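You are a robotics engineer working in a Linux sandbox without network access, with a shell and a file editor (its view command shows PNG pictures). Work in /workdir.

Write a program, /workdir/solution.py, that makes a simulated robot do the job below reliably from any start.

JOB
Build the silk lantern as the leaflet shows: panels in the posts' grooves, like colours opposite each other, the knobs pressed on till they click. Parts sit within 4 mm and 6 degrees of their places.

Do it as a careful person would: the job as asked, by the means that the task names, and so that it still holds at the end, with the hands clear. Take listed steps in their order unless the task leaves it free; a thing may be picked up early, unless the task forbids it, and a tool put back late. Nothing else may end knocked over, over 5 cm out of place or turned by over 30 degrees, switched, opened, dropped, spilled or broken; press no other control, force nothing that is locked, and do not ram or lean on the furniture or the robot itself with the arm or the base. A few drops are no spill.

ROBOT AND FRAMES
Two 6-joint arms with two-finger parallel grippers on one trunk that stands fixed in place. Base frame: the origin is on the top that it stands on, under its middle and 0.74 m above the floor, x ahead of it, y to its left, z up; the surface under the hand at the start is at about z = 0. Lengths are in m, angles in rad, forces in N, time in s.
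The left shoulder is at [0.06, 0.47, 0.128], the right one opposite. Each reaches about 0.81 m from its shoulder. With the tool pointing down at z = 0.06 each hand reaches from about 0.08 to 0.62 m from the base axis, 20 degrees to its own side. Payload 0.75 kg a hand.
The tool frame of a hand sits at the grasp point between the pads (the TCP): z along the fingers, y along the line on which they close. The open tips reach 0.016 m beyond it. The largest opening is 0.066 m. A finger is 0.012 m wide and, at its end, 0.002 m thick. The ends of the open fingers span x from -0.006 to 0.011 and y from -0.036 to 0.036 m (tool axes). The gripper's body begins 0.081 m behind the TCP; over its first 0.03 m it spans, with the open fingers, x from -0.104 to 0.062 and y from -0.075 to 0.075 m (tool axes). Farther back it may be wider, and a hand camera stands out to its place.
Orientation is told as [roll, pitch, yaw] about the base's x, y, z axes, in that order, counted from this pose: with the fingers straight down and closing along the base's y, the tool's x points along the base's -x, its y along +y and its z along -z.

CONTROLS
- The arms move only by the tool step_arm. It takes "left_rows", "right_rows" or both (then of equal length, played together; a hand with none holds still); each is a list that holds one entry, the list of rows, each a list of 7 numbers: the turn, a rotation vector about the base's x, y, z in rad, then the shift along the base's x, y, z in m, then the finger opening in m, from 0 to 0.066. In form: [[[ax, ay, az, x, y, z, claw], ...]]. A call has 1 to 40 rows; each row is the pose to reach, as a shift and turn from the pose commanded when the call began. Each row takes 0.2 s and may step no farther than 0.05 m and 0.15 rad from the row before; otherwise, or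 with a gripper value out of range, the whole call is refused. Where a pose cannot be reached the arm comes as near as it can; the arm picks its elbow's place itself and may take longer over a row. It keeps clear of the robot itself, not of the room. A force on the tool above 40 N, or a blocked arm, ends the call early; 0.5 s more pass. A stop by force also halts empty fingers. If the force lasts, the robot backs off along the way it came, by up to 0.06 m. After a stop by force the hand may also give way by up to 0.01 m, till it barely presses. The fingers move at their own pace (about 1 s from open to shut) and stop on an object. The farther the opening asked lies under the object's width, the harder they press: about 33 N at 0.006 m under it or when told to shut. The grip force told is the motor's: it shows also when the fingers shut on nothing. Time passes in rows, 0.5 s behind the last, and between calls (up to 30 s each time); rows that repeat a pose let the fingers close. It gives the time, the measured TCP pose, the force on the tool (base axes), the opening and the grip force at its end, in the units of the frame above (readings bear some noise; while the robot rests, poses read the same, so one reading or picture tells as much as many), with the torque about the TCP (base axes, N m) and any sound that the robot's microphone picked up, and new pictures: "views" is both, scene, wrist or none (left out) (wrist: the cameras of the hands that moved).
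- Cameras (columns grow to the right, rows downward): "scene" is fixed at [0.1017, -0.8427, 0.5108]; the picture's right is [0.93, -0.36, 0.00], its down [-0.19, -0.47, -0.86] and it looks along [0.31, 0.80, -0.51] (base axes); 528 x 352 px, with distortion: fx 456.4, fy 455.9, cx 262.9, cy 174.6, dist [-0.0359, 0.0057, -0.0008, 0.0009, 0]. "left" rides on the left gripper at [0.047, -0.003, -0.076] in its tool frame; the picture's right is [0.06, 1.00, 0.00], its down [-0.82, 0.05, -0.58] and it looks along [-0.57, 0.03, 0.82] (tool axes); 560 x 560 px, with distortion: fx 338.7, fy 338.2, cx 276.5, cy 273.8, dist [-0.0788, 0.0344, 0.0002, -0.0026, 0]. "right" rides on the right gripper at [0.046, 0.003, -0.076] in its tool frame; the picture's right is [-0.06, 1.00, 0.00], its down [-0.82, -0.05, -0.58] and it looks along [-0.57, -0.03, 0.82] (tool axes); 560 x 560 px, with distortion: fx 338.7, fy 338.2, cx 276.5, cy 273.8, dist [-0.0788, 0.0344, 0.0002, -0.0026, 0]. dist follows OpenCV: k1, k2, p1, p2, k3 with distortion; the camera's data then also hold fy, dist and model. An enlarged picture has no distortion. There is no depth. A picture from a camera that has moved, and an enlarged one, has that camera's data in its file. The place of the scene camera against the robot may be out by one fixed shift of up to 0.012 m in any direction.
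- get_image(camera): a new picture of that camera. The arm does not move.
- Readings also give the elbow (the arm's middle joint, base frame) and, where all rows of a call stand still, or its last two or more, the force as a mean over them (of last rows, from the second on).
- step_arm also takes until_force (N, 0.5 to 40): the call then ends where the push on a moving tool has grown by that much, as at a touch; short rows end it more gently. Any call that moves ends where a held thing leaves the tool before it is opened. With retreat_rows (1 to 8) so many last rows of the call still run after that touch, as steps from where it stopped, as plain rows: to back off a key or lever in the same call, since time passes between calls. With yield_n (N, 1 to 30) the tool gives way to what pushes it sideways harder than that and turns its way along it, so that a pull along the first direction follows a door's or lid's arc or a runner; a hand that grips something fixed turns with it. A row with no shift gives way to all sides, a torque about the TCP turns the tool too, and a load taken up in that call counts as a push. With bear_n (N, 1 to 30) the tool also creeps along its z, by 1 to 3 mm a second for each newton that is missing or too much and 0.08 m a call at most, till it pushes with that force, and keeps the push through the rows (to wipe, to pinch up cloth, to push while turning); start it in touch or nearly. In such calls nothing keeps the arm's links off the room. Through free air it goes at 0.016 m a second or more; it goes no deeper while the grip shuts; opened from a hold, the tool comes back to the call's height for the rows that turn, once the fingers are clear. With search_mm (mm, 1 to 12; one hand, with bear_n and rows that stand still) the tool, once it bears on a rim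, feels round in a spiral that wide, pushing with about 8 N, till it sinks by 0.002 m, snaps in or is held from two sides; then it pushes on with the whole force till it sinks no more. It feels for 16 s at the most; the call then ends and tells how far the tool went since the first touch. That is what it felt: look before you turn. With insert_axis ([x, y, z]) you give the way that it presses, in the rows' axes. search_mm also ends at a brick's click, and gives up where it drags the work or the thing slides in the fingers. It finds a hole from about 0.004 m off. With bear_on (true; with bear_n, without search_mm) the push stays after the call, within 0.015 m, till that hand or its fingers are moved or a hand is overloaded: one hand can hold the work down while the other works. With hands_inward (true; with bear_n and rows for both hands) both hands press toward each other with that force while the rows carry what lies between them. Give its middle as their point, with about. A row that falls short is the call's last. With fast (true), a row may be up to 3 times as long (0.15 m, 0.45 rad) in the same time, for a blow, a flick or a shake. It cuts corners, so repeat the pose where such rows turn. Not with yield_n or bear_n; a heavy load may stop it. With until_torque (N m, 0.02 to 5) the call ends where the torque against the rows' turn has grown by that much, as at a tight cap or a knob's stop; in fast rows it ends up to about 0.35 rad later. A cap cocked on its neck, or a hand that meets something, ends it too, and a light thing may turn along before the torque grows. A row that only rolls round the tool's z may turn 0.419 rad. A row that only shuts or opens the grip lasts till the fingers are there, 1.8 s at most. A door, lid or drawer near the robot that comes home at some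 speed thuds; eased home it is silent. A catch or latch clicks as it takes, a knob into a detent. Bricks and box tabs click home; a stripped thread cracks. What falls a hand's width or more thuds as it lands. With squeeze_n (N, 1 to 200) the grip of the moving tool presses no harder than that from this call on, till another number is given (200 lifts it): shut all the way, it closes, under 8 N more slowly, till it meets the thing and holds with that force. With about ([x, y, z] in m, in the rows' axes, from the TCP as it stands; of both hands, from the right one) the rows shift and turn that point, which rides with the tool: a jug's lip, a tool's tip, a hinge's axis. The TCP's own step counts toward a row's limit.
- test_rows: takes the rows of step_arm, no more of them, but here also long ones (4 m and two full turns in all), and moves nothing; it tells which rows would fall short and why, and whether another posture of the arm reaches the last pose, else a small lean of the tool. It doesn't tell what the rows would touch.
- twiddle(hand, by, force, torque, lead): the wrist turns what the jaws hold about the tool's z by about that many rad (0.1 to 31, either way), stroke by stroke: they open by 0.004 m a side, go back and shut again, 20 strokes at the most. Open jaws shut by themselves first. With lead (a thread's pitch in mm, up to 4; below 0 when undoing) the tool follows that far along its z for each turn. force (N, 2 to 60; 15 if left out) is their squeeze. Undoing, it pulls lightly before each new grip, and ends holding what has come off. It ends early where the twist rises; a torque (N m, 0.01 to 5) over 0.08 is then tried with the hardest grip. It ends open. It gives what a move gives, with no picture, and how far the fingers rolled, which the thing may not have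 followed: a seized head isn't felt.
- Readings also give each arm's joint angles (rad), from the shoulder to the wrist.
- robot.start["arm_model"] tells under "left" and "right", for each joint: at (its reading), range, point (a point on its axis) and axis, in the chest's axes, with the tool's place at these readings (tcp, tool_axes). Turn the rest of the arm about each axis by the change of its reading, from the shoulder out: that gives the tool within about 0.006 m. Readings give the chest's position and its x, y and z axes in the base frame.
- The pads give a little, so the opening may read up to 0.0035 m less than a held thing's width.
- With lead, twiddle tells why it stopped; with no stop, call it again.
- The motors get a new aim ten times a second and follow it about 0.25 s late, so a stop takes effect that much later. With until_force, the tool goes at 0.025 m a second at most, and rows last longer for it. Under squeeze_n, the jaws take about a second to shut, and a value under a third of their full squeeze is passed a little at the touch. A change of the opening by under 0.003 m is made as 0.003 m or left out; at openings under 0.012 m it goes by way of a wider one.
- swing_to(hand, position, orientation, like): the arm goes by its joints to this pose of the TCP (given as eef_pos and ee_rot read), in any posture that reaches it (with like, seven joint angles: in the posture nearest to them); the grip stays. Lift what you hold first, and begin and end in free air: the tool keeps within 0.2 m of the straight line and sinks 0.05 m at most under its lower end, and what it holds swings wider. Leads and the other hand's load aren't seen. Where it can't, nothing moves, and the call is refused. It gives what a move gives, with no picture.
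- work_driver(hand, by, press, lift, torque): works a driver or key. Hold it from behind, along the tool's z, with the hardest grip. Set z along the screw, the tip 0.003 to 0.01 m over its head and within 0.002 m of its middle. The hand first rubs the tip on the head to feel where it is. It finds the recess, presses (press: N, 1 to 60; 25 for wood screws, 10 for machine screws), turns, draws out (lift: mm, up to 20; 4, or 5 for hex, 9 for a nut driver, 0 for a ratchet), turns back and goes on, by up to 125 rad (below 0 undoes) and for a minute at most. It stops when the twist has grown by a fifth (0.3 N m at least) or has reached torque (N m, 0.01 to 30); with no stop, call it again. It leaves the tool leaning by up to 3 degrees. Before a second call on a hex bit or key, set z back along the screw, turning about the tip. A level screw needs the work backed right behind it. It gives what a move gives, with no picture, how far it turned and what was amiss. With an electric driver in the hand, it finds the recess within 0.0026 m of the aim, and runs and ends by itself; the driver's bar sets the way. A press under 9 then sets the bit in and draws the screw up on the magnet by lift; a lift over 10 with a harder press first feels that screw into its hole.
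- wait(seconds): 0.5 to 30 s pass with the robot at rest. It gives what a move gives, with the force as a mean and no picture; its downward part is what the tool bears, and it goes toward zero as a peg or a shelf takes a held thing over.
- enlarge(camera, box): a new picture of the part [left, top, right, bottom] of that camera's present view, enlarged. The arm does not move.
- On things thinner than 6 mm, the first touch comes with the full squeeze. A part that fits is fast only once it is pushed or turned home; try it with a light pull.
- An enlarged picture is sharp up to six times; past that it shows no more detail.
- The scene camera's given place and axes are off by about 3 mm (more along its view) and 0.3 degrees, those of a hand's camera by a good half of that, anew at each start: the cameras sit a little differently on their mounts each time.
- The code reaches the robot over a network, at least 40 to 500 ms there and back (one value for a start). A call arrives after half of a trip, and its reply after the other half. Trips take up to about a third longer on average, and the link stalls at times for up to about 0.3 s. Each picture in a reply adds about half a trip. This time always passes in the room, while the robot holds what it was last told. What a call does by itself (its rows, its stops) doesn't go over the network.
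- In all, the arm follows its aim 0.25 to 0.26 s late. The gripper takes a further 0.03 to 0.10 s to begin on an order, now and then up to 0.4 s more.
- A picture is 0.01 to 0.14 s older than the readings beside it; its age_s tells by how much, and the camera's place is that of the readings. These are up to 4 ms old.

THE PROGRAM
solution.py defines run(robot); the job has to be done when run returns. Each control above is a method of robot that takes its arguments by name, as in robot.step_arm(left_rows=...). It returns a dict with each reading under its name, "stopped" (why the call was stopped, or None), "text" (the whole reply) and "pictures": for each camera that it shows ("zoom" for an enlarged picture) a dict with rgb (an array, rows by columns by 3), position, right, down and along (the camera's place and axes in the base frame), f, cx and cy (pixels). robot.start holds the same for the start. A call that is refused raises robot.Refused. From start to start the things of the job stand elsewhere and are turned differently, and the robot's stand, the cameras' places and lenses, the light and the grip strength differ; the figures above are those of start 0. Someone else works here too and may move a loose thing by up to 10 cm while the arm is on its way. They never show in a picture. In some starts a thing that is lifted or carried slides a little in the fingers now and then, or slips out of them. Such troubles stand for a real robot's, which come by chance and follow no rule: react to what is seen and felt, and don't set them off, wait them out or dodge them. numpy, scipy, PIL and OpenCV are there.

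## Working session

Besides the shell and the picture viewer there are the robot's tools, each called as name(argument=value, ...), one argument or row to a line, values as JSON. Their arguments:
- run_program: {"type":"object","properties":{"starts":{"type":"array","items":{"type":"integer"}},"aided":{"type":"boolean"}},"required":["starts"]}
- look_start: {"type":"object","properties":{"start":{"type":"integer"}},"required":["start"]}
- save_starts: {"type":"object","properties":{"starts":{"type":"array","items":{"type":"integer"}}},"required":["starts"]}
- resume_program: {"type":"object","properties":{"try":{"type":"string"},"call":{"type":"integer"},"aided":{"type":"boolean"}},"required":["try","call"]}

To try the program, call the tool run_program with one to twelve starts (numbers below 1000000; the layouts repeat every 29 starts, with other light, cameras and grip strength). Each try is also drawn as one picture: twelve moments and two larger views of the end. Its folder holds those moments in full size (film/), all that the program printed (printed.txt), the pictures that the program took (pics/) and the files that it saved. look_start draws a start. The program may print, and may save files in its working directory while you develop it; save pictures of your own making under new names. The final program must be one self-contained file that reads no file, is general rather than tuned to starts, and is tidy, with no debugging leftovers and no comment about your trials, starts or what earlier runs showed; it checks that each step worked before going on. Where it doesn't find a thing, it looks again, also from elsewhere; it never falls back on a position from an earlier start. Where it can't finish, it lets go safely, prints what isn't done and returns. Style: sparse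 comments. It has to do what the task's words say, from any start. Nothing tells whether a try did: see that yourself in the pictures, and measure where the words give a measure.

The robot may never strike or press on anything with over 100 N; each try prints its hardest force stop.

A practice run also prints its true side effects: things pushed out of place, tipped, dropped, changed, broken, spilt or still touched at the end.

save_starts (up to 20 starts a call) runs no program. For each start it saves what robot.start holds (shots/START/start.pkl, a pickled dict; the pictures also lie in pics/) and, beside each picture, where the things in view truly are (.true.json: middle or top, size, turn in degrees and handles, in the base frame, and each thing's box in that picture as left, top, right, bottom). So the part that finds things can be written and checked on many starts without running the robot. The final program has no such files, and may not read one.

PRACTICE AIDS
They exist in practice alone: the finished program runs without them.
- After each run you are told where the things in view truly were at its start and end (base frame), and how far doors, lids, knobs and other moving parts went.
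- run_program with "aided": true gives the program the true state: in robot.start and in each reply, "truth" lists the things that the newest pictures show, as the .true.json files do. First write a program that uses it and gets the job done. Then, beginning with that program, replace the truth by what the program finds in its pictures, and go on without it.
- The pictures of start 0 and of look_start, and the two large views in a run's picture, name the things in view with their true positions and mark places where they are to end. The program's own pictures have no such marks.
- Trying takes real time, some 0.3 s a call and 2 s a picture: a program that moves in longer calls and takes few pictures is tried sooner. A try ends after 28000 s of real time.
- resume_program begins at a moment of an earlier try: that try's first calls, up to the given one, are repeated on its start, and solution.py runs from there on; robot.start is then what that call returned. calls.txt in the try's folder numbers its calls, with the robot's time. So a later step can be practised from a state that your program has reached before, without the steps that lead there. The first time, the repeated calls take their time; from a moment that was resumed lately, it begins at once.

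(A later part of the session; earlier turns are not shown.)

run_program(
  starts=[182,183,184,185,186,187],
)

```text
start 182: the program ran to its end; ended at 1119 s after 630 calls; force stops 0; side effects: none; picture: runs/063_start182/film.png
truly, at the start (base frame, m): lantern base middle [0.23, -0.304, 0.015], turned -111.0 degrees; battery candle middle [0.355, -0.447, 0.033], turned 81.0 degrees; grooved post middle [0.436, -0.405, 0.088], turned -74.0 degrees; grooved post middle [0.452, -0.463, 0.088], turned 16.0 degrees; grooved post middle [0.51, -0.447, 0.088], turned -74.0 degrees; grooved post middle [0.494, -0.389, 0.088], turned -164.0 degrees; pink silk panel middle [0.434, 0.019, 0.065], turned -9.0 degrees; teal silk panel middle [0.427, -0.021, 0.065], turned -9.0 degrees; pink silk panel middle [0.412, -0.117, 0.065], turned -9.0 degrees; teal silk panel middle [0.42, -0.067, 0.065], turned -9.0 degrees; lantern frame middle [0.172, -0.032, 0.006], turned 136.0 degrees; brass knob middle [0.289, -0.475, 0.013], turned -85.0 degrees; brass knob middle [0.415, -0.326, 0.013], turned -168.0 degrees; brass knob middle [0.313, -0.55, 0.013], turned -47.0 degrees; brass knob middle [0.502, -0.224, 0.013], turned 85.0 degrees; poppy stem middle [0.5, 0.357, 0.075], turned -90.0 degrees
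truly, at the end (base frame, m): lantern base middle [0.23, -0.304, 0.015], turned -111.0 degrees; battery candle middle [0.231, -0.304, 0.041], turned -86.0 degrees; grooved post middle [0.161, -0.335, 0.088], turned -21.0 degrees; grooved post middle [0.261, -0.374, 0.088], turned 68.0 degrees; grooved post middle [0.3, -0.273, 0.088], turned 159.0 degrees; grooved post middle [0.2, -0.234, 0.088], turned -111.0 degrees; pink silk panel middle [0.281, -0.324, 0.087], turned -111.0 degrees; teal silk panel middle [0.211, -0.355, 0.087], turned 158.0 degrees; pink silk panel middle [0.18, -0.284, 0.087], turned 69.0 degrees; teal silk panel middle [0.25, -0.254, 0.087], turned -21.0 degrees; lantern frame middle [0.231, -0.305, 0.151], turned 159.0 degrees; brass knob middle [0.3, -0.274, 0.17], turned -6.0 degrees; brass knob middle [0.261, -0.374, 0.17], turned -160.0 degrees; brass knob middle [0.2, -0.234, 0.17], turned 23.0 degrees; brass knob middle [0.161, -0.335, 0.17], turned 92.0 degrees; poppy stem middle [0.5, 0.357, 0.075], turned -90.0 degrees

start 183: the program ran to its end; ended at 1312 s after 635 calls; force stops 0; side effects: none; picture: runs/063_start183/film.png
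truly, at the start (base frame, m): lantern base middle [0.327, -0.226, 0.015], turned -101.0 degrees; battery candle middle [0.486, -0.328, 0.033], turned 179.0 degrees; grooved post middle [0.365, -0.381, 0.088], turned -97.0 degrees; grooved post middle [0.358, -0.44, 0.088], turned -7.0 degrees; grooved post middle [0.417, -0.448, 0.088], turned -97.0 degrees; grooved post middle [0.424, -0.388, 0.088], turned 173.0 degrees; pink silk panel middle [0.387, 0.127, 0.065], turned 24.0 degrees; teal silk panel middle [0.404, 0.089, 0.065], turned 24.0 degrees; pink silk panel middle [0.443, 0.001, 0.065], turned 24.0 degrees; teal silk panel middle [0.423, 0.047, 0.065], turned 24.0 degrees; lantern frame middle [0.138, -0.138, 0.006], turned -76.0 degrees; brass knob middle [0.194, -0.336, 0.013], turned 60.0 degrees; brass knob middle [0.358, -0.505, 0.013], turned -171.0 degrees; brass knob middle [0.245, -0.424, 0.013], turned 41.0 degrees; brass knob middle [0.241, -0.372, 0.013], turned 42.0 degrees; poppy stem middle [0.5, 0.357, 0.075], turned -90.0 degrees
truly, at the end (base frame, m): lantern base middle [0.328, -0.226, 0.015], turned -101.0 degrees; battery candle middle [0.328, -0.226, 0.041], turned -171.0 degrees; grooved post middle [0.265, -0.269, 0.088], turned -11.0 degrees; grooved post middle [0.371, -0.289, 0.088], turned 79.0 degrees; grooved post middle [0.285, -0.163, 0.088], turned -101.0 degrees; grooved post middle [0.391, -0.182, 0.088], turned 169.0 degrees; pink silk panel middle [0.381, -0.235, 0.087], turned -101.0 degrees; teal silk panel middle [0.338, -0.173, 0.087], turned 170.0 degrees; pink silk panel middle [0.275, -0.216, 0.087], turned 79.0 degrees; teal silk panel middle [0.318, -0.279, 0.087], turned 169.0 degrees; lantern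 frame middle [0.327, -0.226, 0.151], turned -101.0 degrees; brass knob middle [0.371, -0.289, 0.17], turned 111.0 degrees; brass knob middle [0.391, -0.182, 0.17], turned -119.0 degrees; brass knob middle [0.265, -0.269, 0.17], turned 76.0 degrees; brass knob middle [0.285, -0.163, 0.17], turned 92.0 degrees; leaf collar middle [0.26, 0.435, 0.011], turned -60.0 degrees

start 184: the program ran to its end; ended at 1184 s after 637 calls; force stops 0; side effects: none; picture: runs/063_start184/film.png
truly, at the start (base frame, m): lantern base middle [0.294, -0.209, 0.015], turned -178.0 degrees; battery candle middle [0.396, -0.491, 0.033], turned -126.0 degrees; grooved post middle [0.342, -0.358, 0.088], turned -78.0 degrees; grooved post middle [0.354, -0.416, 0.088], turned 12.0 degrees; grooved post middle [0.413, -0.404, 0.088], turned -78.0 degrees; grooved post middle [0.4, -0.345, 0.088], turned -168.0 degrees; pink silk panel middle [0.391, 0.126, 0.065], turned -8.0 degrees; teal silk panel middle [0.386, 0.085, 0.065], turned -8.0 degrees; pink silk panel middle [0.372, -0.01, 0.065], turned -8.0 degrees; teal silk panel middle [0.379, 0.04, 0.065], turned -8.0 degrees; lantern frame middle [0.193, 0.011, 0.006], turned -131.0 degrees; brass knob middle [0.419, -0.133, 0.013], turned -137.0 degrees; brass knob middle [0.499, -0.204, 0.013], turned 158.0 degrees; brass knob middle [0.224, -0.511, 0.013], turned -10.0 degrees; brass knob middle [0.237, -0.393, 0.013], turned -3.0 degrees; panel holder middle [0.382, 0.06, 0.014], turned -98.0 degrees
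truly, at the end (base frame, m): lantern base middle [0.294, -0.209, 0.015], turned -178.0 degrees; battery candle middle [0.295, -0.209, 0.041], turned 1.0 degrees; grooved post middle [0.239, -0.157, 0.088], turned -88.0 degrees; grooved post middle [0.242, -0.265, 0.088], turned 2.0 degrees; grooved post middle [0.35, -0.262, 0.088], turned 92.0 degrees; grooved post middle [0.347, -0.153, 0.088], turned -178.0 degrees; pink silk panel middle [0.349, -0.208, 0.087], turned -88.0 degrees; teal silk panel middle [0.292, -0.156, 0.087], turned -178.0 degrees; pink silk panel middle [0.24, -0.211, 0.087], turned 91.0 degrees; teal silk panel middle [0.296, -0.263, 0.087], turned -178.0 degrees; lantern frame middle [0.295, -0.209, 0.151], turned -178.0 degrees; brass knob middle [0.239, -0.157, 0.17], turned -92.0 degrees; brass knob middle [0.347, -0.154, 0.17], turned 163.0 degrees; brass knob middle [0.242, -0.265, 0.17], turned 55.0 degrees; brass knob middle [0.35, -0.262, 0.17], turned 1.0 degrees; leaf collar middle [0.26, 0.435, 0.011], turned -60.0 degrees

start 185: the program ran to its end; ended at 1119 s after 620 calls; force stops 0; side effects: none; picture: runs/063_start185/film.png
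truly, at the start (base frame, m): lantern base middle [0.237, -0.251, 0.015], turned -80.0 degrees; battery candle middle [0.426, -0.233, 0.033], turned 103.0 degrees; grooved post middle [0.464, -0.351, 0.088], turned -93.0 degrees; grooved post middle [0.461, -0.411, 0.088], turned -3.0 degrees; grooved post middle [0.521, -0.414, 0.088], turned -93.0 degrees; grooved post middle [0.524, -0.354, 0.088], turned 177.0 degrees; pink silk panel middle [0.464, 0.03, 0.065], turned 4.0 degrees; teal silk panel middle [0.467, -0.012, 0.065], turned 4.0 degrees; pink silk panel middle [0.475, -0.108, 0.065], turned 4.0 degrees; teal silk panel middle [0.471, -0.058, 0.065], turned 4.0 degrees; lantern frame middle [0.263, -0.05, 0.006], turned -83.0 degrees; brass knob middle [0.519, -0.492, 0.013], turned -134.0 degrees; brass knob middle [0.482, -0.284, 0.013], turned 28.0 degrees; brass knob middle [0.369, -0.097, 0.013], turned -91.0 degrees; brass knob middle [0.253, -0.462, 0.013], turned -112.0 degrees; stepped block middle [0.365, 0.55, 0.027], turned -90.0 degrees
truly, at the end (base frame, m): lantern base middle [0.237, -0.251, 0.015], turned -80.0 degrees; battery candle middle [0.238, -0.251, 0.041], turned 127.0 degrees; grooved post middle [0.175, -0.207, 0.088], turned -80.0 degrees; grooved post middle [0.193, -0.313, 0.088], turned 10.0 degrees; grooved post middle [0.281, -0.189, 0.088], turned -170.0 degrees; grooved post middle [0.299, -0.295, 0.088], turned 100.0 degrees; pink silk panel middle [0.228, -0.198, 0.087], turned -170.0 degrees; teal silk panel middle [0.29, -0.242, 0.087], turned -80.0 degrees; pink silk panel middle [0.247, -0.304, 0.087], turned 10.0 degrees; teal silk panel middle [0.184, -0.26, 0.087], turned 100.0 degrees; lantern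 frame middle [0.237, -0.251, 0.151], turned -170.0 degrees; brass knob middle [0.175, -0.207, 0.17], turned -66.0 degrees; brass knob middle [0.28, -0.189, 0.17], turned 55.0 degrees; brass knob middle [0.194, -0.313, 0.17], turned -95.0 degrees; brass knob middle [0.3, -0.295, 0.17], turned -72.0 degrees; seed head middle [0.307, 0.318, 0.016], turned 90.0 degrees

start 186: the program ran to its end; ended at 1361 s after 664 calls; force stops 0; side effects: none; picture: runs/063_start186/film.png
truly, at the start (base frame, m): lantern base middle [0.21, -0.138, 0.015], turned -73.0 degrees; battery candle middle [0.508, -0.202, 0.033], turned -128.0 degrees; grooved post middle [0.409, -0.408, 0.088], turned -63.0 degrees; grooved post middle [0.437, -0.461, 0.088], turned 27.0 degrees; grooved post middle [0.49, -0.434, 0.088], turned -63.0 degrees; grooved post middle [0.462, -0.38, 0.088], turned -153.0 degrees; pink silk panel middle [0.491, 0.131, 0.065], turned -7.0 degrees; teal silk panel middle [0.486, 0.09, 0.065], turned -7.0 degrees; pink silk panel middle [0.475, -0.006, 0.065], turned -7.0 degrees; teal silk panel middle [0.481, 0.044, 0.065], turned -7.0 degrees; lantern frame middle [0.262, 0.129, 0.006], turned -13.0 degrees; brass knob middle [0.285, -0.286, 0.013], turned -57.0 degrees; brass knob middle [0.255, -0.53, 0.013], turned 41.0 degrees; brass knob middle [0.154, -0.358, 0.013], turned -48.0 degrees; brass knob middle [0.386, -0.035, 0.013], turned 101.0 degrees; poppy stem middle [0.5, 0.357, 0.075], turned -90.0 degrees
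truly, at the end (base frame, m): lantern base middle [0.21, -0.137, 0.015], turned -73.0 degrees; battery candle middle [0.21, -0.137, 0.041], turned -110.0 degrees; grooved post middle [0.173, -0.205, 0.088], turned 17.0 degrees; grooved post middle [0.277, -0.174, 0.088], turned 106.0 degrees; grooved post middle [0.246, -0.07, 0.088], turned -163.0 degrees; grooved post middle [0.142, -0.101, 0.088], turned -73.0 degrees; pink silk panel middle [0.261, -0.121, 0.087], turned -73.0 degrees; teal silk panel middle [0.194, -0.085, 0.087], turned -163.0 degrees; pink silk panel middle [0.157, -0.152, 0.087], turned -73.0 degrees; teal silk panel middle [0.225, -0.19, 0.087], turned -163.0 degrees; lantern frame middle [0.21, -0.137, 0.151], turned 17.0 degrees; brass knob middle [0.142, -0.101, 0.17], turned -19.0 degrees; brass knob middle [0.277, -0.174, 0.17], turned 101.0 degrees; brass knob middle [0.173, -0.205, 0.17], turned -31.0 degrees; brass knob middle [0.246, -0.07, 0.17], turned 106.0 degrees; leaf collar middle [0.26, 0.435, 0.011], turned -60.0 degrees
Setback: the knob is not in its place

start 187: the program ran to its end; ended at 1113 s after 638 calls; force stops 0; side effects: none; picture: runs/063_start187/film.png
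truly, at the start (base frame, m): lantern base middle [0.324, -0.206, 0.015], turned 31.0 degrees; battery candle middle [0.494, -0.165, 0.033], turned 66.0 degrees; grooved post middle [0.449, -0.402, 0.088], turned -96.0 degrees; grooved post middle [0.442, -0.461, 0.088], turned -6.0 degrees; grooved post middle [0.502, -0.468, 0.088], turned -96.0 degrees; grooved post middle [0.508, -0.408, 0.088], turned 174.0 degrees; pink silk panel middle [0.475, 0.12, 0.065], turned 1.0 degrees; teal silk panel middle [0.476, 0.078, 0.065], turned 1.0 degrees; pink silk panel middle [0.478, -0.018, 0.065], turned 1.0 degrees; teal silk panel middle [0.477, 0.032, 0.065], turned 1.0 degrees; lantern frame middle [0.224, 0.055, 0.006], turned -53.0 degrees; brass knob middle [0.38, -0.498, 0.013], turned -152.0 degrees; brass knob middle [0.479, -0.526, 0.013], turned 91.0 degrees; brass knob middle [0.234, -0.357, 0.013], turned 70.0 degrees; brass knob middle [0.162, -0.317, 0.013], turned -47.0 degrees; stepped block middle [0.365, 0.55, 0.027], turned -90.0 degrees
truly, at the end (base frame, m): lantern base middle [0.324, -0.206, 0.015], turned 31.0 degrees; battery candle middle [0.324, -0.205, 0.041], turned 79.0 degrees; grooved post middle [0.25, -0.187, 0.088], turned -59.0 degrees; grooved post middle [0.306, -0.28, 0.088], turned 31.0 degrees; grooved post middle [0.343, -0.131, 0.088], turned -149.0 degrees; grooved post middle [0.399, -0.224, 0.088], turned 121.0 degrees; pink silk panel middle [0.297, -0.158, 0.087], turned -149.0 degrees; teal silk panel middle [0.371, -0.177, 0.087], turned -59.0 degrees; pink silk panel middle [0.352, -0.251, 0.087], turned -149.0 degrees; teal silk panel middle [0.278, -0.233, 0.087], turned 121.0 degrees; lantern frame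 middle [0.324, -0.206, 0.151], turned -59.0 degrees; brass knob middle [0.399, -0.224, 0.17], turned -122.0 degrees; brass knob middle [0.343, -0.131, 0.17], turned 139.0 degrees; brass knob middle [0.25, -0.187, 0.17], turned 175.0 degrees; brass knob middle [0.306, -0.28, 0.17], turned -62.0 degrees; leaf collar middle [0.26, 0.435, 0.011], turned -60.0 degrees
```

```bash
cd /workdir && cmp solution.py final_v8.py && echo same
```

```text
same
```

run_program(
  starts=[188,189,190,191,192,193],
)

```text
start 188: the program ran to its end; ended at 1222 s after 640 calls; force stops 0; side effects: none; picture: runs/064_start188/film.png
truly, at the start (base frame, m): lantern base middle [0.315, -0.22, 0.015], turned -80.0 degrees; battery candle middle [0.22, -0.362, 0.033], turned -32.0 degrees; grooved post middle [0.457, -0.375, 0.088], turned -102.0 degrees; grooved post middle [0.445, -0.434, 0.088], turned -12.0 degrees; grooved post middle [0.503, -0.446, 0.088], turned -102.0 degrees; grooved post middle [0.516, -0.388, 0.088], turned 168.0 degrees; pink silk panel middle [0.471, 0.113, 0.065], turned -2.0 degrees; teal silk panel middle [0.47, 0.071, 0.065], turned -2.0 degrees; pink silk panel middle [0.467, -0.025, 0.065], turned -2.0 degrees; teal silk panel middle [0.469, 0.025, 0.065], turned -2.0 degrees; lantern frame middle [0.169, 0.012, 0.006], turned 81.0 degrees; brass knob middle [0.455, -0.256, 0.013], turned -125.0 degrees; brass knob middle [0.376, -0.476, 0.013], turned -71.0 degrees; brass knob middle [0.195, -0.442, 0.013], turned -24.0 degrees; brass knob middle [0.254, -0.467, 0.013], turned 81.0 degrees; poppy stem middle [0.5, 0.357, 0.075], turned -90.0 degrees
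truly, at the end (base frame, m): lantern base middle [0.315, -0.22, 0.015], turned -80.0 degrees; battery candle middle [0.315, -0.22, 0.041], turned -26.0 degrees; grooved post middle [0.253, -0.176, 0.088], turned -80.0 degrees; grooved post middle [0.272, -0.282, 0.088], turned 10.0 degrees; grooved post middle [0.359, -0.157, 0.088], turned -170.0 degrees; grooved post middle [0.378, -0.263, 0.088], turned 100.0 degrees; pink silk panel middle [0.306, -0.166, 0.087], turned -170.0 degrees; teal silk panel middle [0.369, -0.21, 0.087], turned -79.0 degrees; pink silk panel middle [0.325, -0.273, 0.087], turned 10.0 degrees; teal silk panel middle [0.263, -0.229, 0.087], turned -79.0 degrees; lantern frame middle [0.316, -0.22, 0.151], turned 10.0 degrees; brass knob middle [0.359, -0.157, 0.17], turned -69.0 degrees; brass knob middle [0.378, -0.263, 0.17], turned -32.0 degrees; brass knob middle [0.272, -0.282, 0.17], turned 2.0 degrees; brass knob middle [0.253, -0.176, 0.17], turned 136.0 degrees; leaf collar middle [0.26, 0.435, 0.011], turned -60.0 degrees

start 189: the program ran to its end; ended at 1085 s after 663 calls; force stops 0; side effects: none; picture: runs/064_start189/film.png
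truly, at the start (base frame, m): lantern base middle [0.25, -0.173, 0.015], turned 96.0 degrees; battery candle middle [0.413, -0.301, 0.033], turned -59.0 degrees; grooved post middle [0.308, -0.391, 0.088], turned -70.0 degrees; grooved post middle [0.328, -0.448, 0.088], turned 20.0 degrees; grooved post middle [0.385, -0.427, 0.088], turned -70.0 degrees; grooved post middle [0.364, -0.371, 0.088], turned -160.0 degrees; pink silk panel middle [0.471, 0.091, 0.065], turned 2.0 degrees; teal silk panel middle [0.472, 0.05, 0.065], turned 2.0 degrees; pink silk panel middle [0.476, -0.047, 0.065], turned 2.0 degrees; teal silk panel middle [0.474, 0.004, 0.065], turned 2.0 degrees; lantern frame middle [0.246, 0.038, 0.006], turned 162.0 degrees; brass knob middle [0.41, -0.234, 0.013], turned -146.0 degrees; brass knob middle [0.234, -0.423, 0.013], turned -147.0 degrees; brass knob middle [0.131, -0.228, 0.013], turned 111.0 degrees; brass knob middle [0.441, -0.122, 0.013], turned 70.0 degrees; poppy stem middle [0.5, 0.357, 0.075], turned -90.0 degrees
truly, at the end (base frame, m): lantern base middle [0.251, -0.173, 0.015], turned 96.0 degrees; battery candle middle [0.251, -0.173, 0.041], turned -50.0 degrees; grooved post middle [0.203, -0.232, 0.088], turned 6.0 degrees; grooved post middle [0.31, -0.221, 0.088], turned 96.0 degrees; grooved post middle [0.299, -0.113, 0.088], turned -174.0 degrees; grooved post middle [0.191, -0.125, 0.088], turned -84.0 degrees; pink silk panel middle [0.305, -0.167, 0.087], turned -84.0 degrees; teal silk panel middle [0.245, -0.119, 0.087], turned -174.0 degrees; pink silk panel middle [0.197, -0.178, 0.087], turned 96.0 degrees; teal silk panel middle [0.257, -0.227, 0.087], turned -174.0 degrees; lantern frame middle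 [0.251, -0.172, 0.151], turned -174.0 degrees; brass knob middle [0.191, -0.125, 0.17], turned -97.0 degrees; brass knob middle [0.203, -0.232, 0.17], turned -94.0 degrees; brass knob middle [0.31, -0.221, 0.17], turned -32.0 degrees; brass knob middle [0.299, -0.113, 0.17], turned 91.0 degrees; leaf collar middle [0.26, 0.435, 0.011], turned -60.0 degrees

start 190: the program ran to its end; ended at 865 s after 528 calls; force stops 24, the hardest at 53 N; side effects: none; picture: runs/064_start190/film.png
truly, at the start (base frame, m): lantern base middle [0.184, -0.209, 0.015], turned -78.0 degrees; battery candle middle [0.4, -0.289, 0.033], turned 144.0 degrees; grooved post middle [0.405, -0.411, 0.088], turned -85.0 degrees; grooved post middle [0.41, -0.471, 0.088], turned 5.0 degrees; grooved post middle [0.47, -0.466, 0.088], turned -85.0 degrees; grooved post middle [0.465, -0.406, 0.088], turned -175.0 degrees; pink silk panel middle [0.431, 0.14, 0.065], turned -13.0 degrees; teal silk panel middle [0.422, 0.099, 0.065], turned -13.0 degrees; pink silk panel middle [0.4, 0.005, 0.065], turned -13.0 degrees; teal silk panel middle [0.411, 0.055, 0.065], turned -13.0 degrees; lantern frame middle [0.25, 0.066, 0.006], turned -179.0 degrees; brass knob middle [0.522, -0.421, 0.013], turned -12.0 degrees; brass knob middle [0.508, -0.273, 0.013], turned -153.0 degrees; brass knob middle [0.344, -0.114, 0.013], turned 158.0 degrees; brass knob middle [0.307, -0.47, 0.013], turned 106.0 degrees; poppy stem middle [0.5, 0.357, 0.075], turned -90.0 degrees
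truly, at the end (base frame, m): lantern base middle [0.186, -0.207, 0.015], turned -78.0 degrees; battery candle middle [0.186, -0.206, 0.041], turned 170.0 degrees; grooved post middle [0.16, -0.311, 0.034], turned 26.0 degrees; grooved post middle [0.25, -0.248, 0.088], turned 102.0 degrees; grooved post middle [0.488, -0.196, 0.01], turned -94.0 degrees; grooved post middle [0.309, -0.244, 0.088], turned -112.0 degrees; pink silk panel middle [0.431, 0.14, 0.065], turned -13.0 degrees; teal silk panel middle [0.422, 0.099, 0.065], turned -13.0 degrees; pink silk panel middle [0.4, 0.005, 0.065], turned -13.0 degrees; teal silk panel middle [0.411, 0.055, 0.065], turned -13.0 degrees; lantern frame middle [0.25, 0.066, 0.006], turned -179.0 degrees; brass knob middle [0.522, -0.421, 0.013], turned -12.0 degrees; brass knob middle [0.508, -0.273, 0.013], turned -153.0 degrees; brass knob middle [0.344, -0.114, 0.013], turned 158.0 degrees; brass knob middle [0.307, -0.47, 0.013], turned 106.0 degrees; leaf collar middle [0.26, 0.435, 0.011], turned -60.0 degrees
Setback: the post is not in its place
Setback: the post is not in its place
Setback: the post does not go in
Setback: the post does not go in
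Setback: the post does not go in
Setback: the post does not go in
Setback: the post does not go in
Setback: the post does not go in
Setback: the post does not go in
Stopped: gave up after too many setbacks. Not in place: post, post, post, panel, panel, panel, panel, frame, knob, knob, knob, knob.

start 191: the program ran to its end; ended at 1252 s after 674 calls; force stops 0; side effects: none; picture: runs/064_start191/film.png
truly, at the start (base frame, m): lantern base middle [0.404, -0.162, 0.015], turned -9.0 degrees; battery candle middle [0.225, -0.303, 0.033], turned -38.0 degrees; grooved post middle [0.424, -0.443, 0.088], turned -78.0 degrees; grooved post middle [0.437, -0.502, 0.088], turned 12.0 degrees; grooved post middle [0.495, -0.489, 0.088], turned -78.0 degrees; grooved post middle [0.483, -0.43, 0.088], turned -168.0 degrees; pink silk panel middle [0.481, 0.11, 0.065], turned -18.0 degrees; teal silk panel middle [0.468, 0.071, 0.065], turned -18.0 degrees; pink silk panel middle [0.438, -0.021, 0.065], turned -18.0 degrees; teal silk panel middle [0.454, 0.027, 0.065], turned -18.0 degrees; lantern frame middle [0.188, 0.045, 0.006], turned 108.0 degrees; brass knob middle [0.242, -0.19, 0.013], turned 64.0 degrees; brass knob middle [0.333, -0.384, 0.013], turned -33.0 degrees; brass knob middle [0.27, -0.411, 0.013], turned -150.0 degrees; brass knob middle [0.285, -0.206, 0.013], turned 175.0 degrees; poppy stem middle [0.5, 0.357, 0.075], turned -90.0 degrees
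truly, at the end (base frame, m): lantern base middle [0.393, -0.191, 0.015], turned -9.0 degrees; battery candle middle [0.394, -0.191, 0.041], turned -42.0 degrees; grooved post middle [0.331, -0.236, 0.088], turned -9.0 degrees; grooved post middle [0.438, -0.253, 0.088], turned 81.0 degrees; grooved post middle [0.455, -0.146, 0.088], turned 171.0 degrees; grooved post middle [0.348, -0.13, 0.088], turned -98.0 degrees; pink silk panel middle [0.446, -0.199, 0.087], turned -99.0 degrees; teal silk panel middle [0.401, -0.138, 0.087], turned 171.0 degrees; pink silk panel middle [0.34, -0.183, 0.087], turned -98.0 degrees; teal silk panel middle [0.385, -0.244, 0.087], turned 171.0 degrees; lantern frame middle [0.393, -0.191, 0.151], turned 81.0 degrees; brass knob middle [0.348, -0.13, 0.17], turned -50.0 degrees; brass knob middle [0.438, -0.253, 0.17], turned -11.0 degrees; brass knob middle [0.331, -0.237, 0.17], turned -131.0 degrees; brass knob middle [0.455, -0.146, 0.17], turned -162.0 degrees; leaf collar middle [0.26, 0.435, 0.011], turned -60.0 degrees

start 192: the program ran to its end; ended at 1335 s after 689 calls; force stops 0; side effects: none; picture: runs/064_start192/film.png
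truly, at the start (base frame, m): lantern base middle [0.144, -0.18, 0.015], turned 11.0 degrees; battery candle middle [0.35, -0.1, 0.033], turned -28.0 degrees; grooved post middle [0.364, -0.321, 0.088], turned -106.0 degrees; grooved post middle [0.348, -0.379, 0.088], turned -16.0 degrees; grooved post middle [0.405, -0.395, 0.088], turned -106.0 degrees; grooved post middle [0.422, -0.338, 0.088], turned 164.0 degrees; pink silk panel middle [0.466, 0.146, 0.065], turned -6.0 degrees; teal silk panel middle [0.462, 0.105, 0.065], turned -6.0 degrees; pink silk panel middle [0.452, 0.009, 0.065], turned -6.0 degrees; teal silk panel middle [0.457, 0.059, 0.065], turned -6.0 degrees; lantern frame middle [0.274, 0.077, 0.006], turned 56.0 degrees; brass knob middle [0.42, -0.239, 0.013], turned -85.0 degrees; brass knob middle [0.408, -0.058, 0.013], turned 92.0 degrees; brass knob middle [0.409, -0.185, 0.013], turned 9.0 degrees; brass knob middle [0.293, -0.402, 0.013], turned 177.0 degrees; post holder middle [0.385, -0.358, 0.014], turned -106.0 degrees
truly, at the end (base frame, m): lantern base middle [0.144, -0.18, 0.015], turned 11.0 degrees; battery candle middle [0.144, -0.18, 0.041], turned 7.0 degrees; grooved post middle [0.101, -0.243, 0.088], turned 11.0 degrees; grooved post middle [0.207, -0.223, 0.088], turned 101.0 degrees; grooved post middle [0.081, -0.137, 0.088], turned -79.0 degrees; grooved post middle [0.187, -0.116, 0.088], turned -169.0 degrees; pink silk panel middle [0.197, -0.169, 0.087], turned -79.0 degrees; teal silk panel middle [0.133, -0.127, 0.087], turned -169.0 degrees; pink silk panel middle [0.091, -0.191, 0.087], turned -79.0 degrees; teal silk panel middle [0.154, -0.233, 0.087], turned -169.0 degrees; lantern frame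 middle [0.144, -0.18, 0.151], turned 11.0 degrees; brass knob middle [0.187, -0.116, 0.17], turned -42.0 degrees; brass knob middle [0.081, -0.137, 0.17], turned 103.0 degrees; brass knob middle [0.101, -0.243, 0.17], turned 49.0 degrees; brass knob middle [0.207, -0.222, 0.17], turned -142.0 degrees; post holder middle [0.385, -0.358, 0.014], turned -106.0 degrees
Setback: the panel is not in its place

start 193: the program ran to its end; ended at 1073 s after 640 calls; force stops 0; side effects: none; picture: runs/064_start193/film.png
truly, at the start (base frame, m): lantern base middle [0.303, -0.207, 0.015], turned 19.0 degrees; battery candle middle [0.275, -0.38, 0.033], turned -91.0 degrees; grooved post middle [0.465, -0.346, 0.088], turned -87.0 degrees; grooved post middle [0.468, -0.406, 0.088], turned 3.0 degrees; grooved post middle [0.528, -0.403, 0.088], turned -87.0 degrees; grooved post middle [0.525, -0.343, 0.088], turned -177.0 degrees; pink silk panel middle [0.484, 0.073, 0.065], turned -2.0 degrees; teal silk panel middle [0.482, 0.031, 0.065], turned -2.0 degrees; pink silk panel middle [0.479, -0.065, 0.065], turned -2.0 degrees; teal silk panel middle [0.481, -0.015, 0.065], turned -2.0 degrees; lantern frame middle [0.199, 0.051, 0.006], turned 136.0 degrees; brass knob middle [0.403, -0.436, 0.013], turned -76.0 degrees; brass knob middle [0.34, -0.408, 0.013], turned -132.0 degrees; brass knob middle [0.343, -0.356, 0.013], turned 112.0 degrees; brass knob middle [0.531, -0.141, 0.013], turned -50.0 degrees; stepped block middle [0.365, 0.55, 0.027], turned -90.0 degrees
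truly, at the end (base frame, m): lantern base middle [0.303, -0.207, 0.015], turned 19.0 degrees; battery candle middle [0.303, -0.207, 0.041], turned -72.0 degrees; grooved post middle [0.234, -0.173, 0.088], turned -71.0 degrees; grooved post middle [0.269, -0.276, 0.088], turned 19.0 degrees; grooved post middle [0.337, -0.139, 0.088], turned -161.0 degrees; grooved post middle [0.371, -0.241, 0.088], turned 108.0 degrees; pink silk panel middle [0.286, -0.156, 0.087], turned -161.0 degrees; teal silk panel middle [0.354, -0.19, 0.087], turned -72.0 degrees; pink silk panel middle [0.32, -0.258, 0.087], turned 18.0 degrees; teal silk panel middle [0.251, -0.225, 0.087], turned -71.0 degrees; lantern frame middle [0.302, -0.207, 0.151], turned 109.0 degrees; brass knob middle [0.371, -0.241, 0.17], turned -41.0 degrees; brass knob middle [0.269, -0.276, 0.17], turned -101.0 degrees; brass knob middle [0.234, -0.173, 0.17], turned -124.0 degrees; brass knob middle [0.337, -0.138, 0.17], turned -59.0 degrees; leaf collar middle [0.26, 0.435, 0.011], turned -60.0 degrees
```

```bash
cd /workdir && cat runs/064_start190/printed.txt | head -20; ls runs/064_start190/pics | grep png | tr '\n' ' ' | sed 's/\.png//g; s/_right/r/g; s/_zoom/z/g; s/_left/l/g' | cut -c1-1200; echo; sed -n 60,130p runs/064_start190/calls.txt | awk '{printf "%s:%s ",$1,substr($4,1,2)}'; grep -v -E "step_arm$|get_image$|enlarge$|wait$|swing_to$" runs/064_start190/calls.txt | head -5
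```

```text
Setback: the post is not in its place
Setback: the post is not in its place
Setback: the post does not go in
Setback: the post does not go in
Setback: the post does not go in
Setback: the post does not go in
Setback: the post does not go in
Setback: the post does not go in
Setback: the post does not go in
Stopped: gave up after too many setbacks. Not in place: post, post, post, panel, panel, panel, panel, frame, knob, knob, knob, knob.
000l 000r 000_scene 008r 011r 013r 016r 018r 021r 023r 026r 031l 033l 036l 038l 043r 045r 048r 050r 059r 062r 063z 065r 066z 071r 073r 075r 078r 081r 084r 086r 094r 096r 097z 099r 107r 109r 111r 113r 117r 122r 125r 127r 130r 132r 135r 137r 140r 142r 144r 147r 149r 155r 158r 159z 161r 162z 173r 175r 177r 179r 183r 185r 191r 193r 195r 198r 200r 202r 205r 207r 209r 211r 218r 221r 222z 224r 226r 227z 229r 231r 232z 234r 236r 237z 239r 241r 242z 245r 247r 248z 259r 265r 267r 275r 277r 278z 280r 283r 284z 286r 288r 289z 291r 293r 294z 296r 298r 299z 301r 303r 304z 306r 307z 314r 316r 317z 320r 321z 324r 327r 328z 331r 334r 335z 340r 344r 345z 349r 353r 354z 358r 362r 363z 373r 379r 382r 390r 392r 393z 395r 397r 398z 401r 403r 404z 406r 409r 410z 414r 418r 419z 423r 427r 428z 438r 441r 442z 446r 450r 451z 455r 459r 460z 464r 467r 470r 473r 476r 478r 484r 491r 493r 499r 501r 502z 504r 507r 508z 510r 512r 513z 515r 517r 518z 520r 522r 523z 525r 527r 528z 534r 536r 537z 539r 540z 542r 545r 546z 548r 550r 552r 554r 555z 557r 558r 559z 562r 563r 564z 

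60:ge 61:st 62:ge 63:st 64:st 65:ge 66:st 67:ge 68:st 69:ge 70:st 71:st 72:st 73:st 74:st 75:ge 76:st 77:ge 78:en 79:st 80:ge 81:st 82:st 83:st 84:st 85:st 86:ge 87:st 88:ge 89:st 90:ge 91:st 92:ge 93:st 94:st 95:ge 96:wa 97:st 98:wa 99:st 100:ge 101:st 102:ge 103:st 104:ge 105:st 106:ge 107:st 108:ge 109:st 110:ge 111:st 112:ge 113:st 114:ge 115:st 116:ge 117:st 118:ge 119:st 120:ge 121:st 122:ge 123:st 124:st 125:st 126:st 127:st 128:ge 129:st 130:ge 
```

View /workdir/runs/064_start190/film.png

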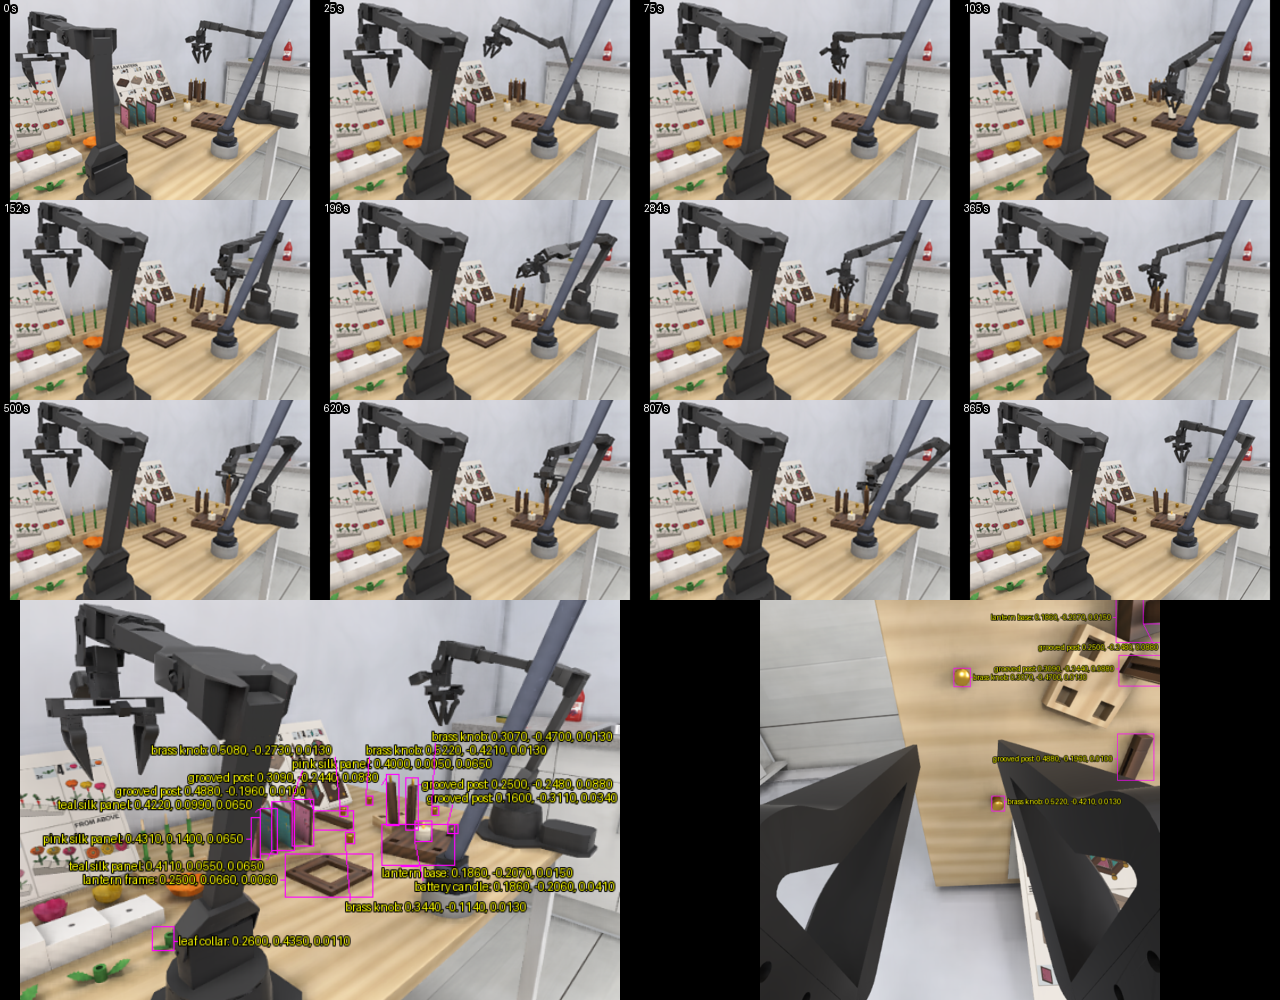

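```bash
cd /workdir && cmp solution.py final_v8.py && echo same && ls runs | tail -14 && ls runs/064_start190 && cat runs/064_start190/printed.txt | head -40 && ls runs/064_start190/pics | grep png | wc -l
```

```text
same
062_start160
062_start176
063_start182
063_start183
063_start184
063_start185
063_start186
063_start187
064_start188
064_start189
064_start190
064_start191
064_start192
064_start193
calls.txt
film
film.png
pics
printed.txt
solution.py
Setback: the post is not in its place
Setback: the post is not in its place
Setback: the post does not go in
Setback: the post does not go in
Setback: the post does not go in
Setback: the post does not go in
Setback: the post does not go in
Setback: the post does not go in
Setback: the post does not go in
Stopped: gave up after too many setbacks. Not in place: post, post, post, panel, panel, panel, panel, frame, knob, knob, knob, knob.
210
```

```bash
cd /workdir && cat mont.py && ls runs/064_start190/pics | grep png | tr '\n' ' ' && sed -n 1,5p runs/064_start190/calls.txt
```

```text
import sys
from PIL import Image, ImageDraw
def mont(files,out,cols=3,size=None,label=True):
    ims=[Image.open(f).convert('RGB') if isinstance(f,str) else Image.fromarray(f) for f in files]
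    if size: ims=[i.resize((size,int(size*i.height/i.width)),Image.LANCZOS) for i in ims]
    w=max(i.width for i in ims); h=max(i.height for i in ims)
    M=Image.new('RGB',(w*cols,h*((len(ims)+cols-1)//cols)))
    for k,i in enumerate(ims):
        if label and isinstance(files[k],str): ImageDraw.Draw(i).text((3,3),files[k].split('/')[-1],fill=(255,0,0))
        M.paste(i,(k%cols*w,k//cols*h))
    M.save(out)
if __name__=='__main__':
    mont(sys.argv[4:],sys.argv[1],int(sys.argv[2]),int(sys.argv[3]) or None)
000_left.png 000_right.png 000_scene.png 008_right.png 011_right.png 013_right.png 016_right.png 018_right.png 021_right.png 023_right.png 026_right.png 031_left.png 033_left.png 036_left.png 038_left.png 043_right.png 045_right.png 048_right.png 050_right.png 059_right.png 062_right.png 063_zoom.png 065_right.png 066_zoom.png 071_right.png 073_right.png 075_right.png 078_right.png 081_right.png 084_right.png 086_right.png 094_right.png 096_right.png 097_zoom.png 099_right.png 107_right.png 109_right.png 111_right.png 113_right.png 117_right.png 122_right.png 125_right.png 127_right.png 130_right.png 132_right.png 135_right.png 137_right.png 140_right.png 142_right.png 144_right.png 147_right.png 149_right.png 155_right.png 158_right.png 159_zoom.png 161_right.png 162_zoom.png 173_right.png 175_right.png 177_right.png 179_right.png 183_right.png 185_right.png 191_right.png 193_right.png 195_right.png 198_right.png 200_right.png 202_right.png 205_right.png 207_right.png 209_right.png 211_right.png 218_right.png 221_right.png 222_zoom.png 224_right.png 226_right.png 227_zoom.png 229_right.png 231_right.png 232_zoom.png 234_right.png 236_right.png 237_zoom.png 239_right.png 241_right.png 242_zoom.png 245_right.png 247_right.png 248_zoom.png 259_right.png 265_right.png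 267_right.png 275_right.png 277_right.png 278_zoom.png 280_right.png 283_right.png 284_zoom.png 286_right.png 288_right.png 289_zoom.png 291_right.png 293_right.png 294_zoom.png 296_right.png 298_right.png 299_zoom.png 301_right.png 303_right.png 304_zoom.png 306_right.png 307_zoom.png 314_right.png 316_right.png 317_zoom.png 320_right.png 321_zoom.png 324_right.png 327_right.png 328_zoom.png 331_right.png 334_right.png 335_zoom.png 340_right.png 344_right.png 345_zoom.png 349_right.png 353_right.png 354_zoom.png 358_right.png 362_right.png 363_zoom.png 373_right.png 379_right.png 382_right.png 390_right.png 392_right.png 393_zoom.png 395_right.png 397_right.png 398_zoom.png 401_right.png 403_right.png 404_zoom.png 406_right.png 409_right.png 410_zoom.png 414_right.png 418_right.png 419_zoom.png 423_right.png 427_right.png 428_zoom.png 438_right.png 441_right.png 442_zoom.png 446_right.png 450_right.png 451_zoom.png 455_right.png 459_right.png 460_zoom.png 464_right.png 467_right.png 470_right.png 473_right.png 476_right.png 478_right.png 484_right.png 491_right.png 493_right.png 499_right.png 501_right.png 502_zoom.png 504_right.png 507_right.png 508_zoom.png 510_right.png 512_right.png 513_zoom.png 515_right.png 517_right.png 518_zoom.png 520_right.png 522_right.png 523_zoom.png 525_right.png 527_right.png 528_zoom.png 534_right.png 536_right.png 537_zoom.png 539_right.png 540_zoom.png 542_right.png 545_right.png 546_zoom.png 548_right.png 550_right.png 552_right.png 554_right.png 555_zoom.png 557_right.png 558_right.png 559_zoom.png 562_right.png 563_right.png 564_zoom.png 1 0.8 s swing_to
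2 1.6 s step_arm
3 2.4 s swing_to
4 3.2 s step_arm
5 5.2 s step_arm
```

```bash
cd /workdir && rm -f v/a.png && P=runs/064_start190/pics; python mont.py v/a.png 5 330 $(for i in 043 086 094 096 099 107 109 111 113 117 155 158 161 173 175 177 179 183 185 211; do echo $P/${i}_right.png; done)
```

```text
(no output)
```

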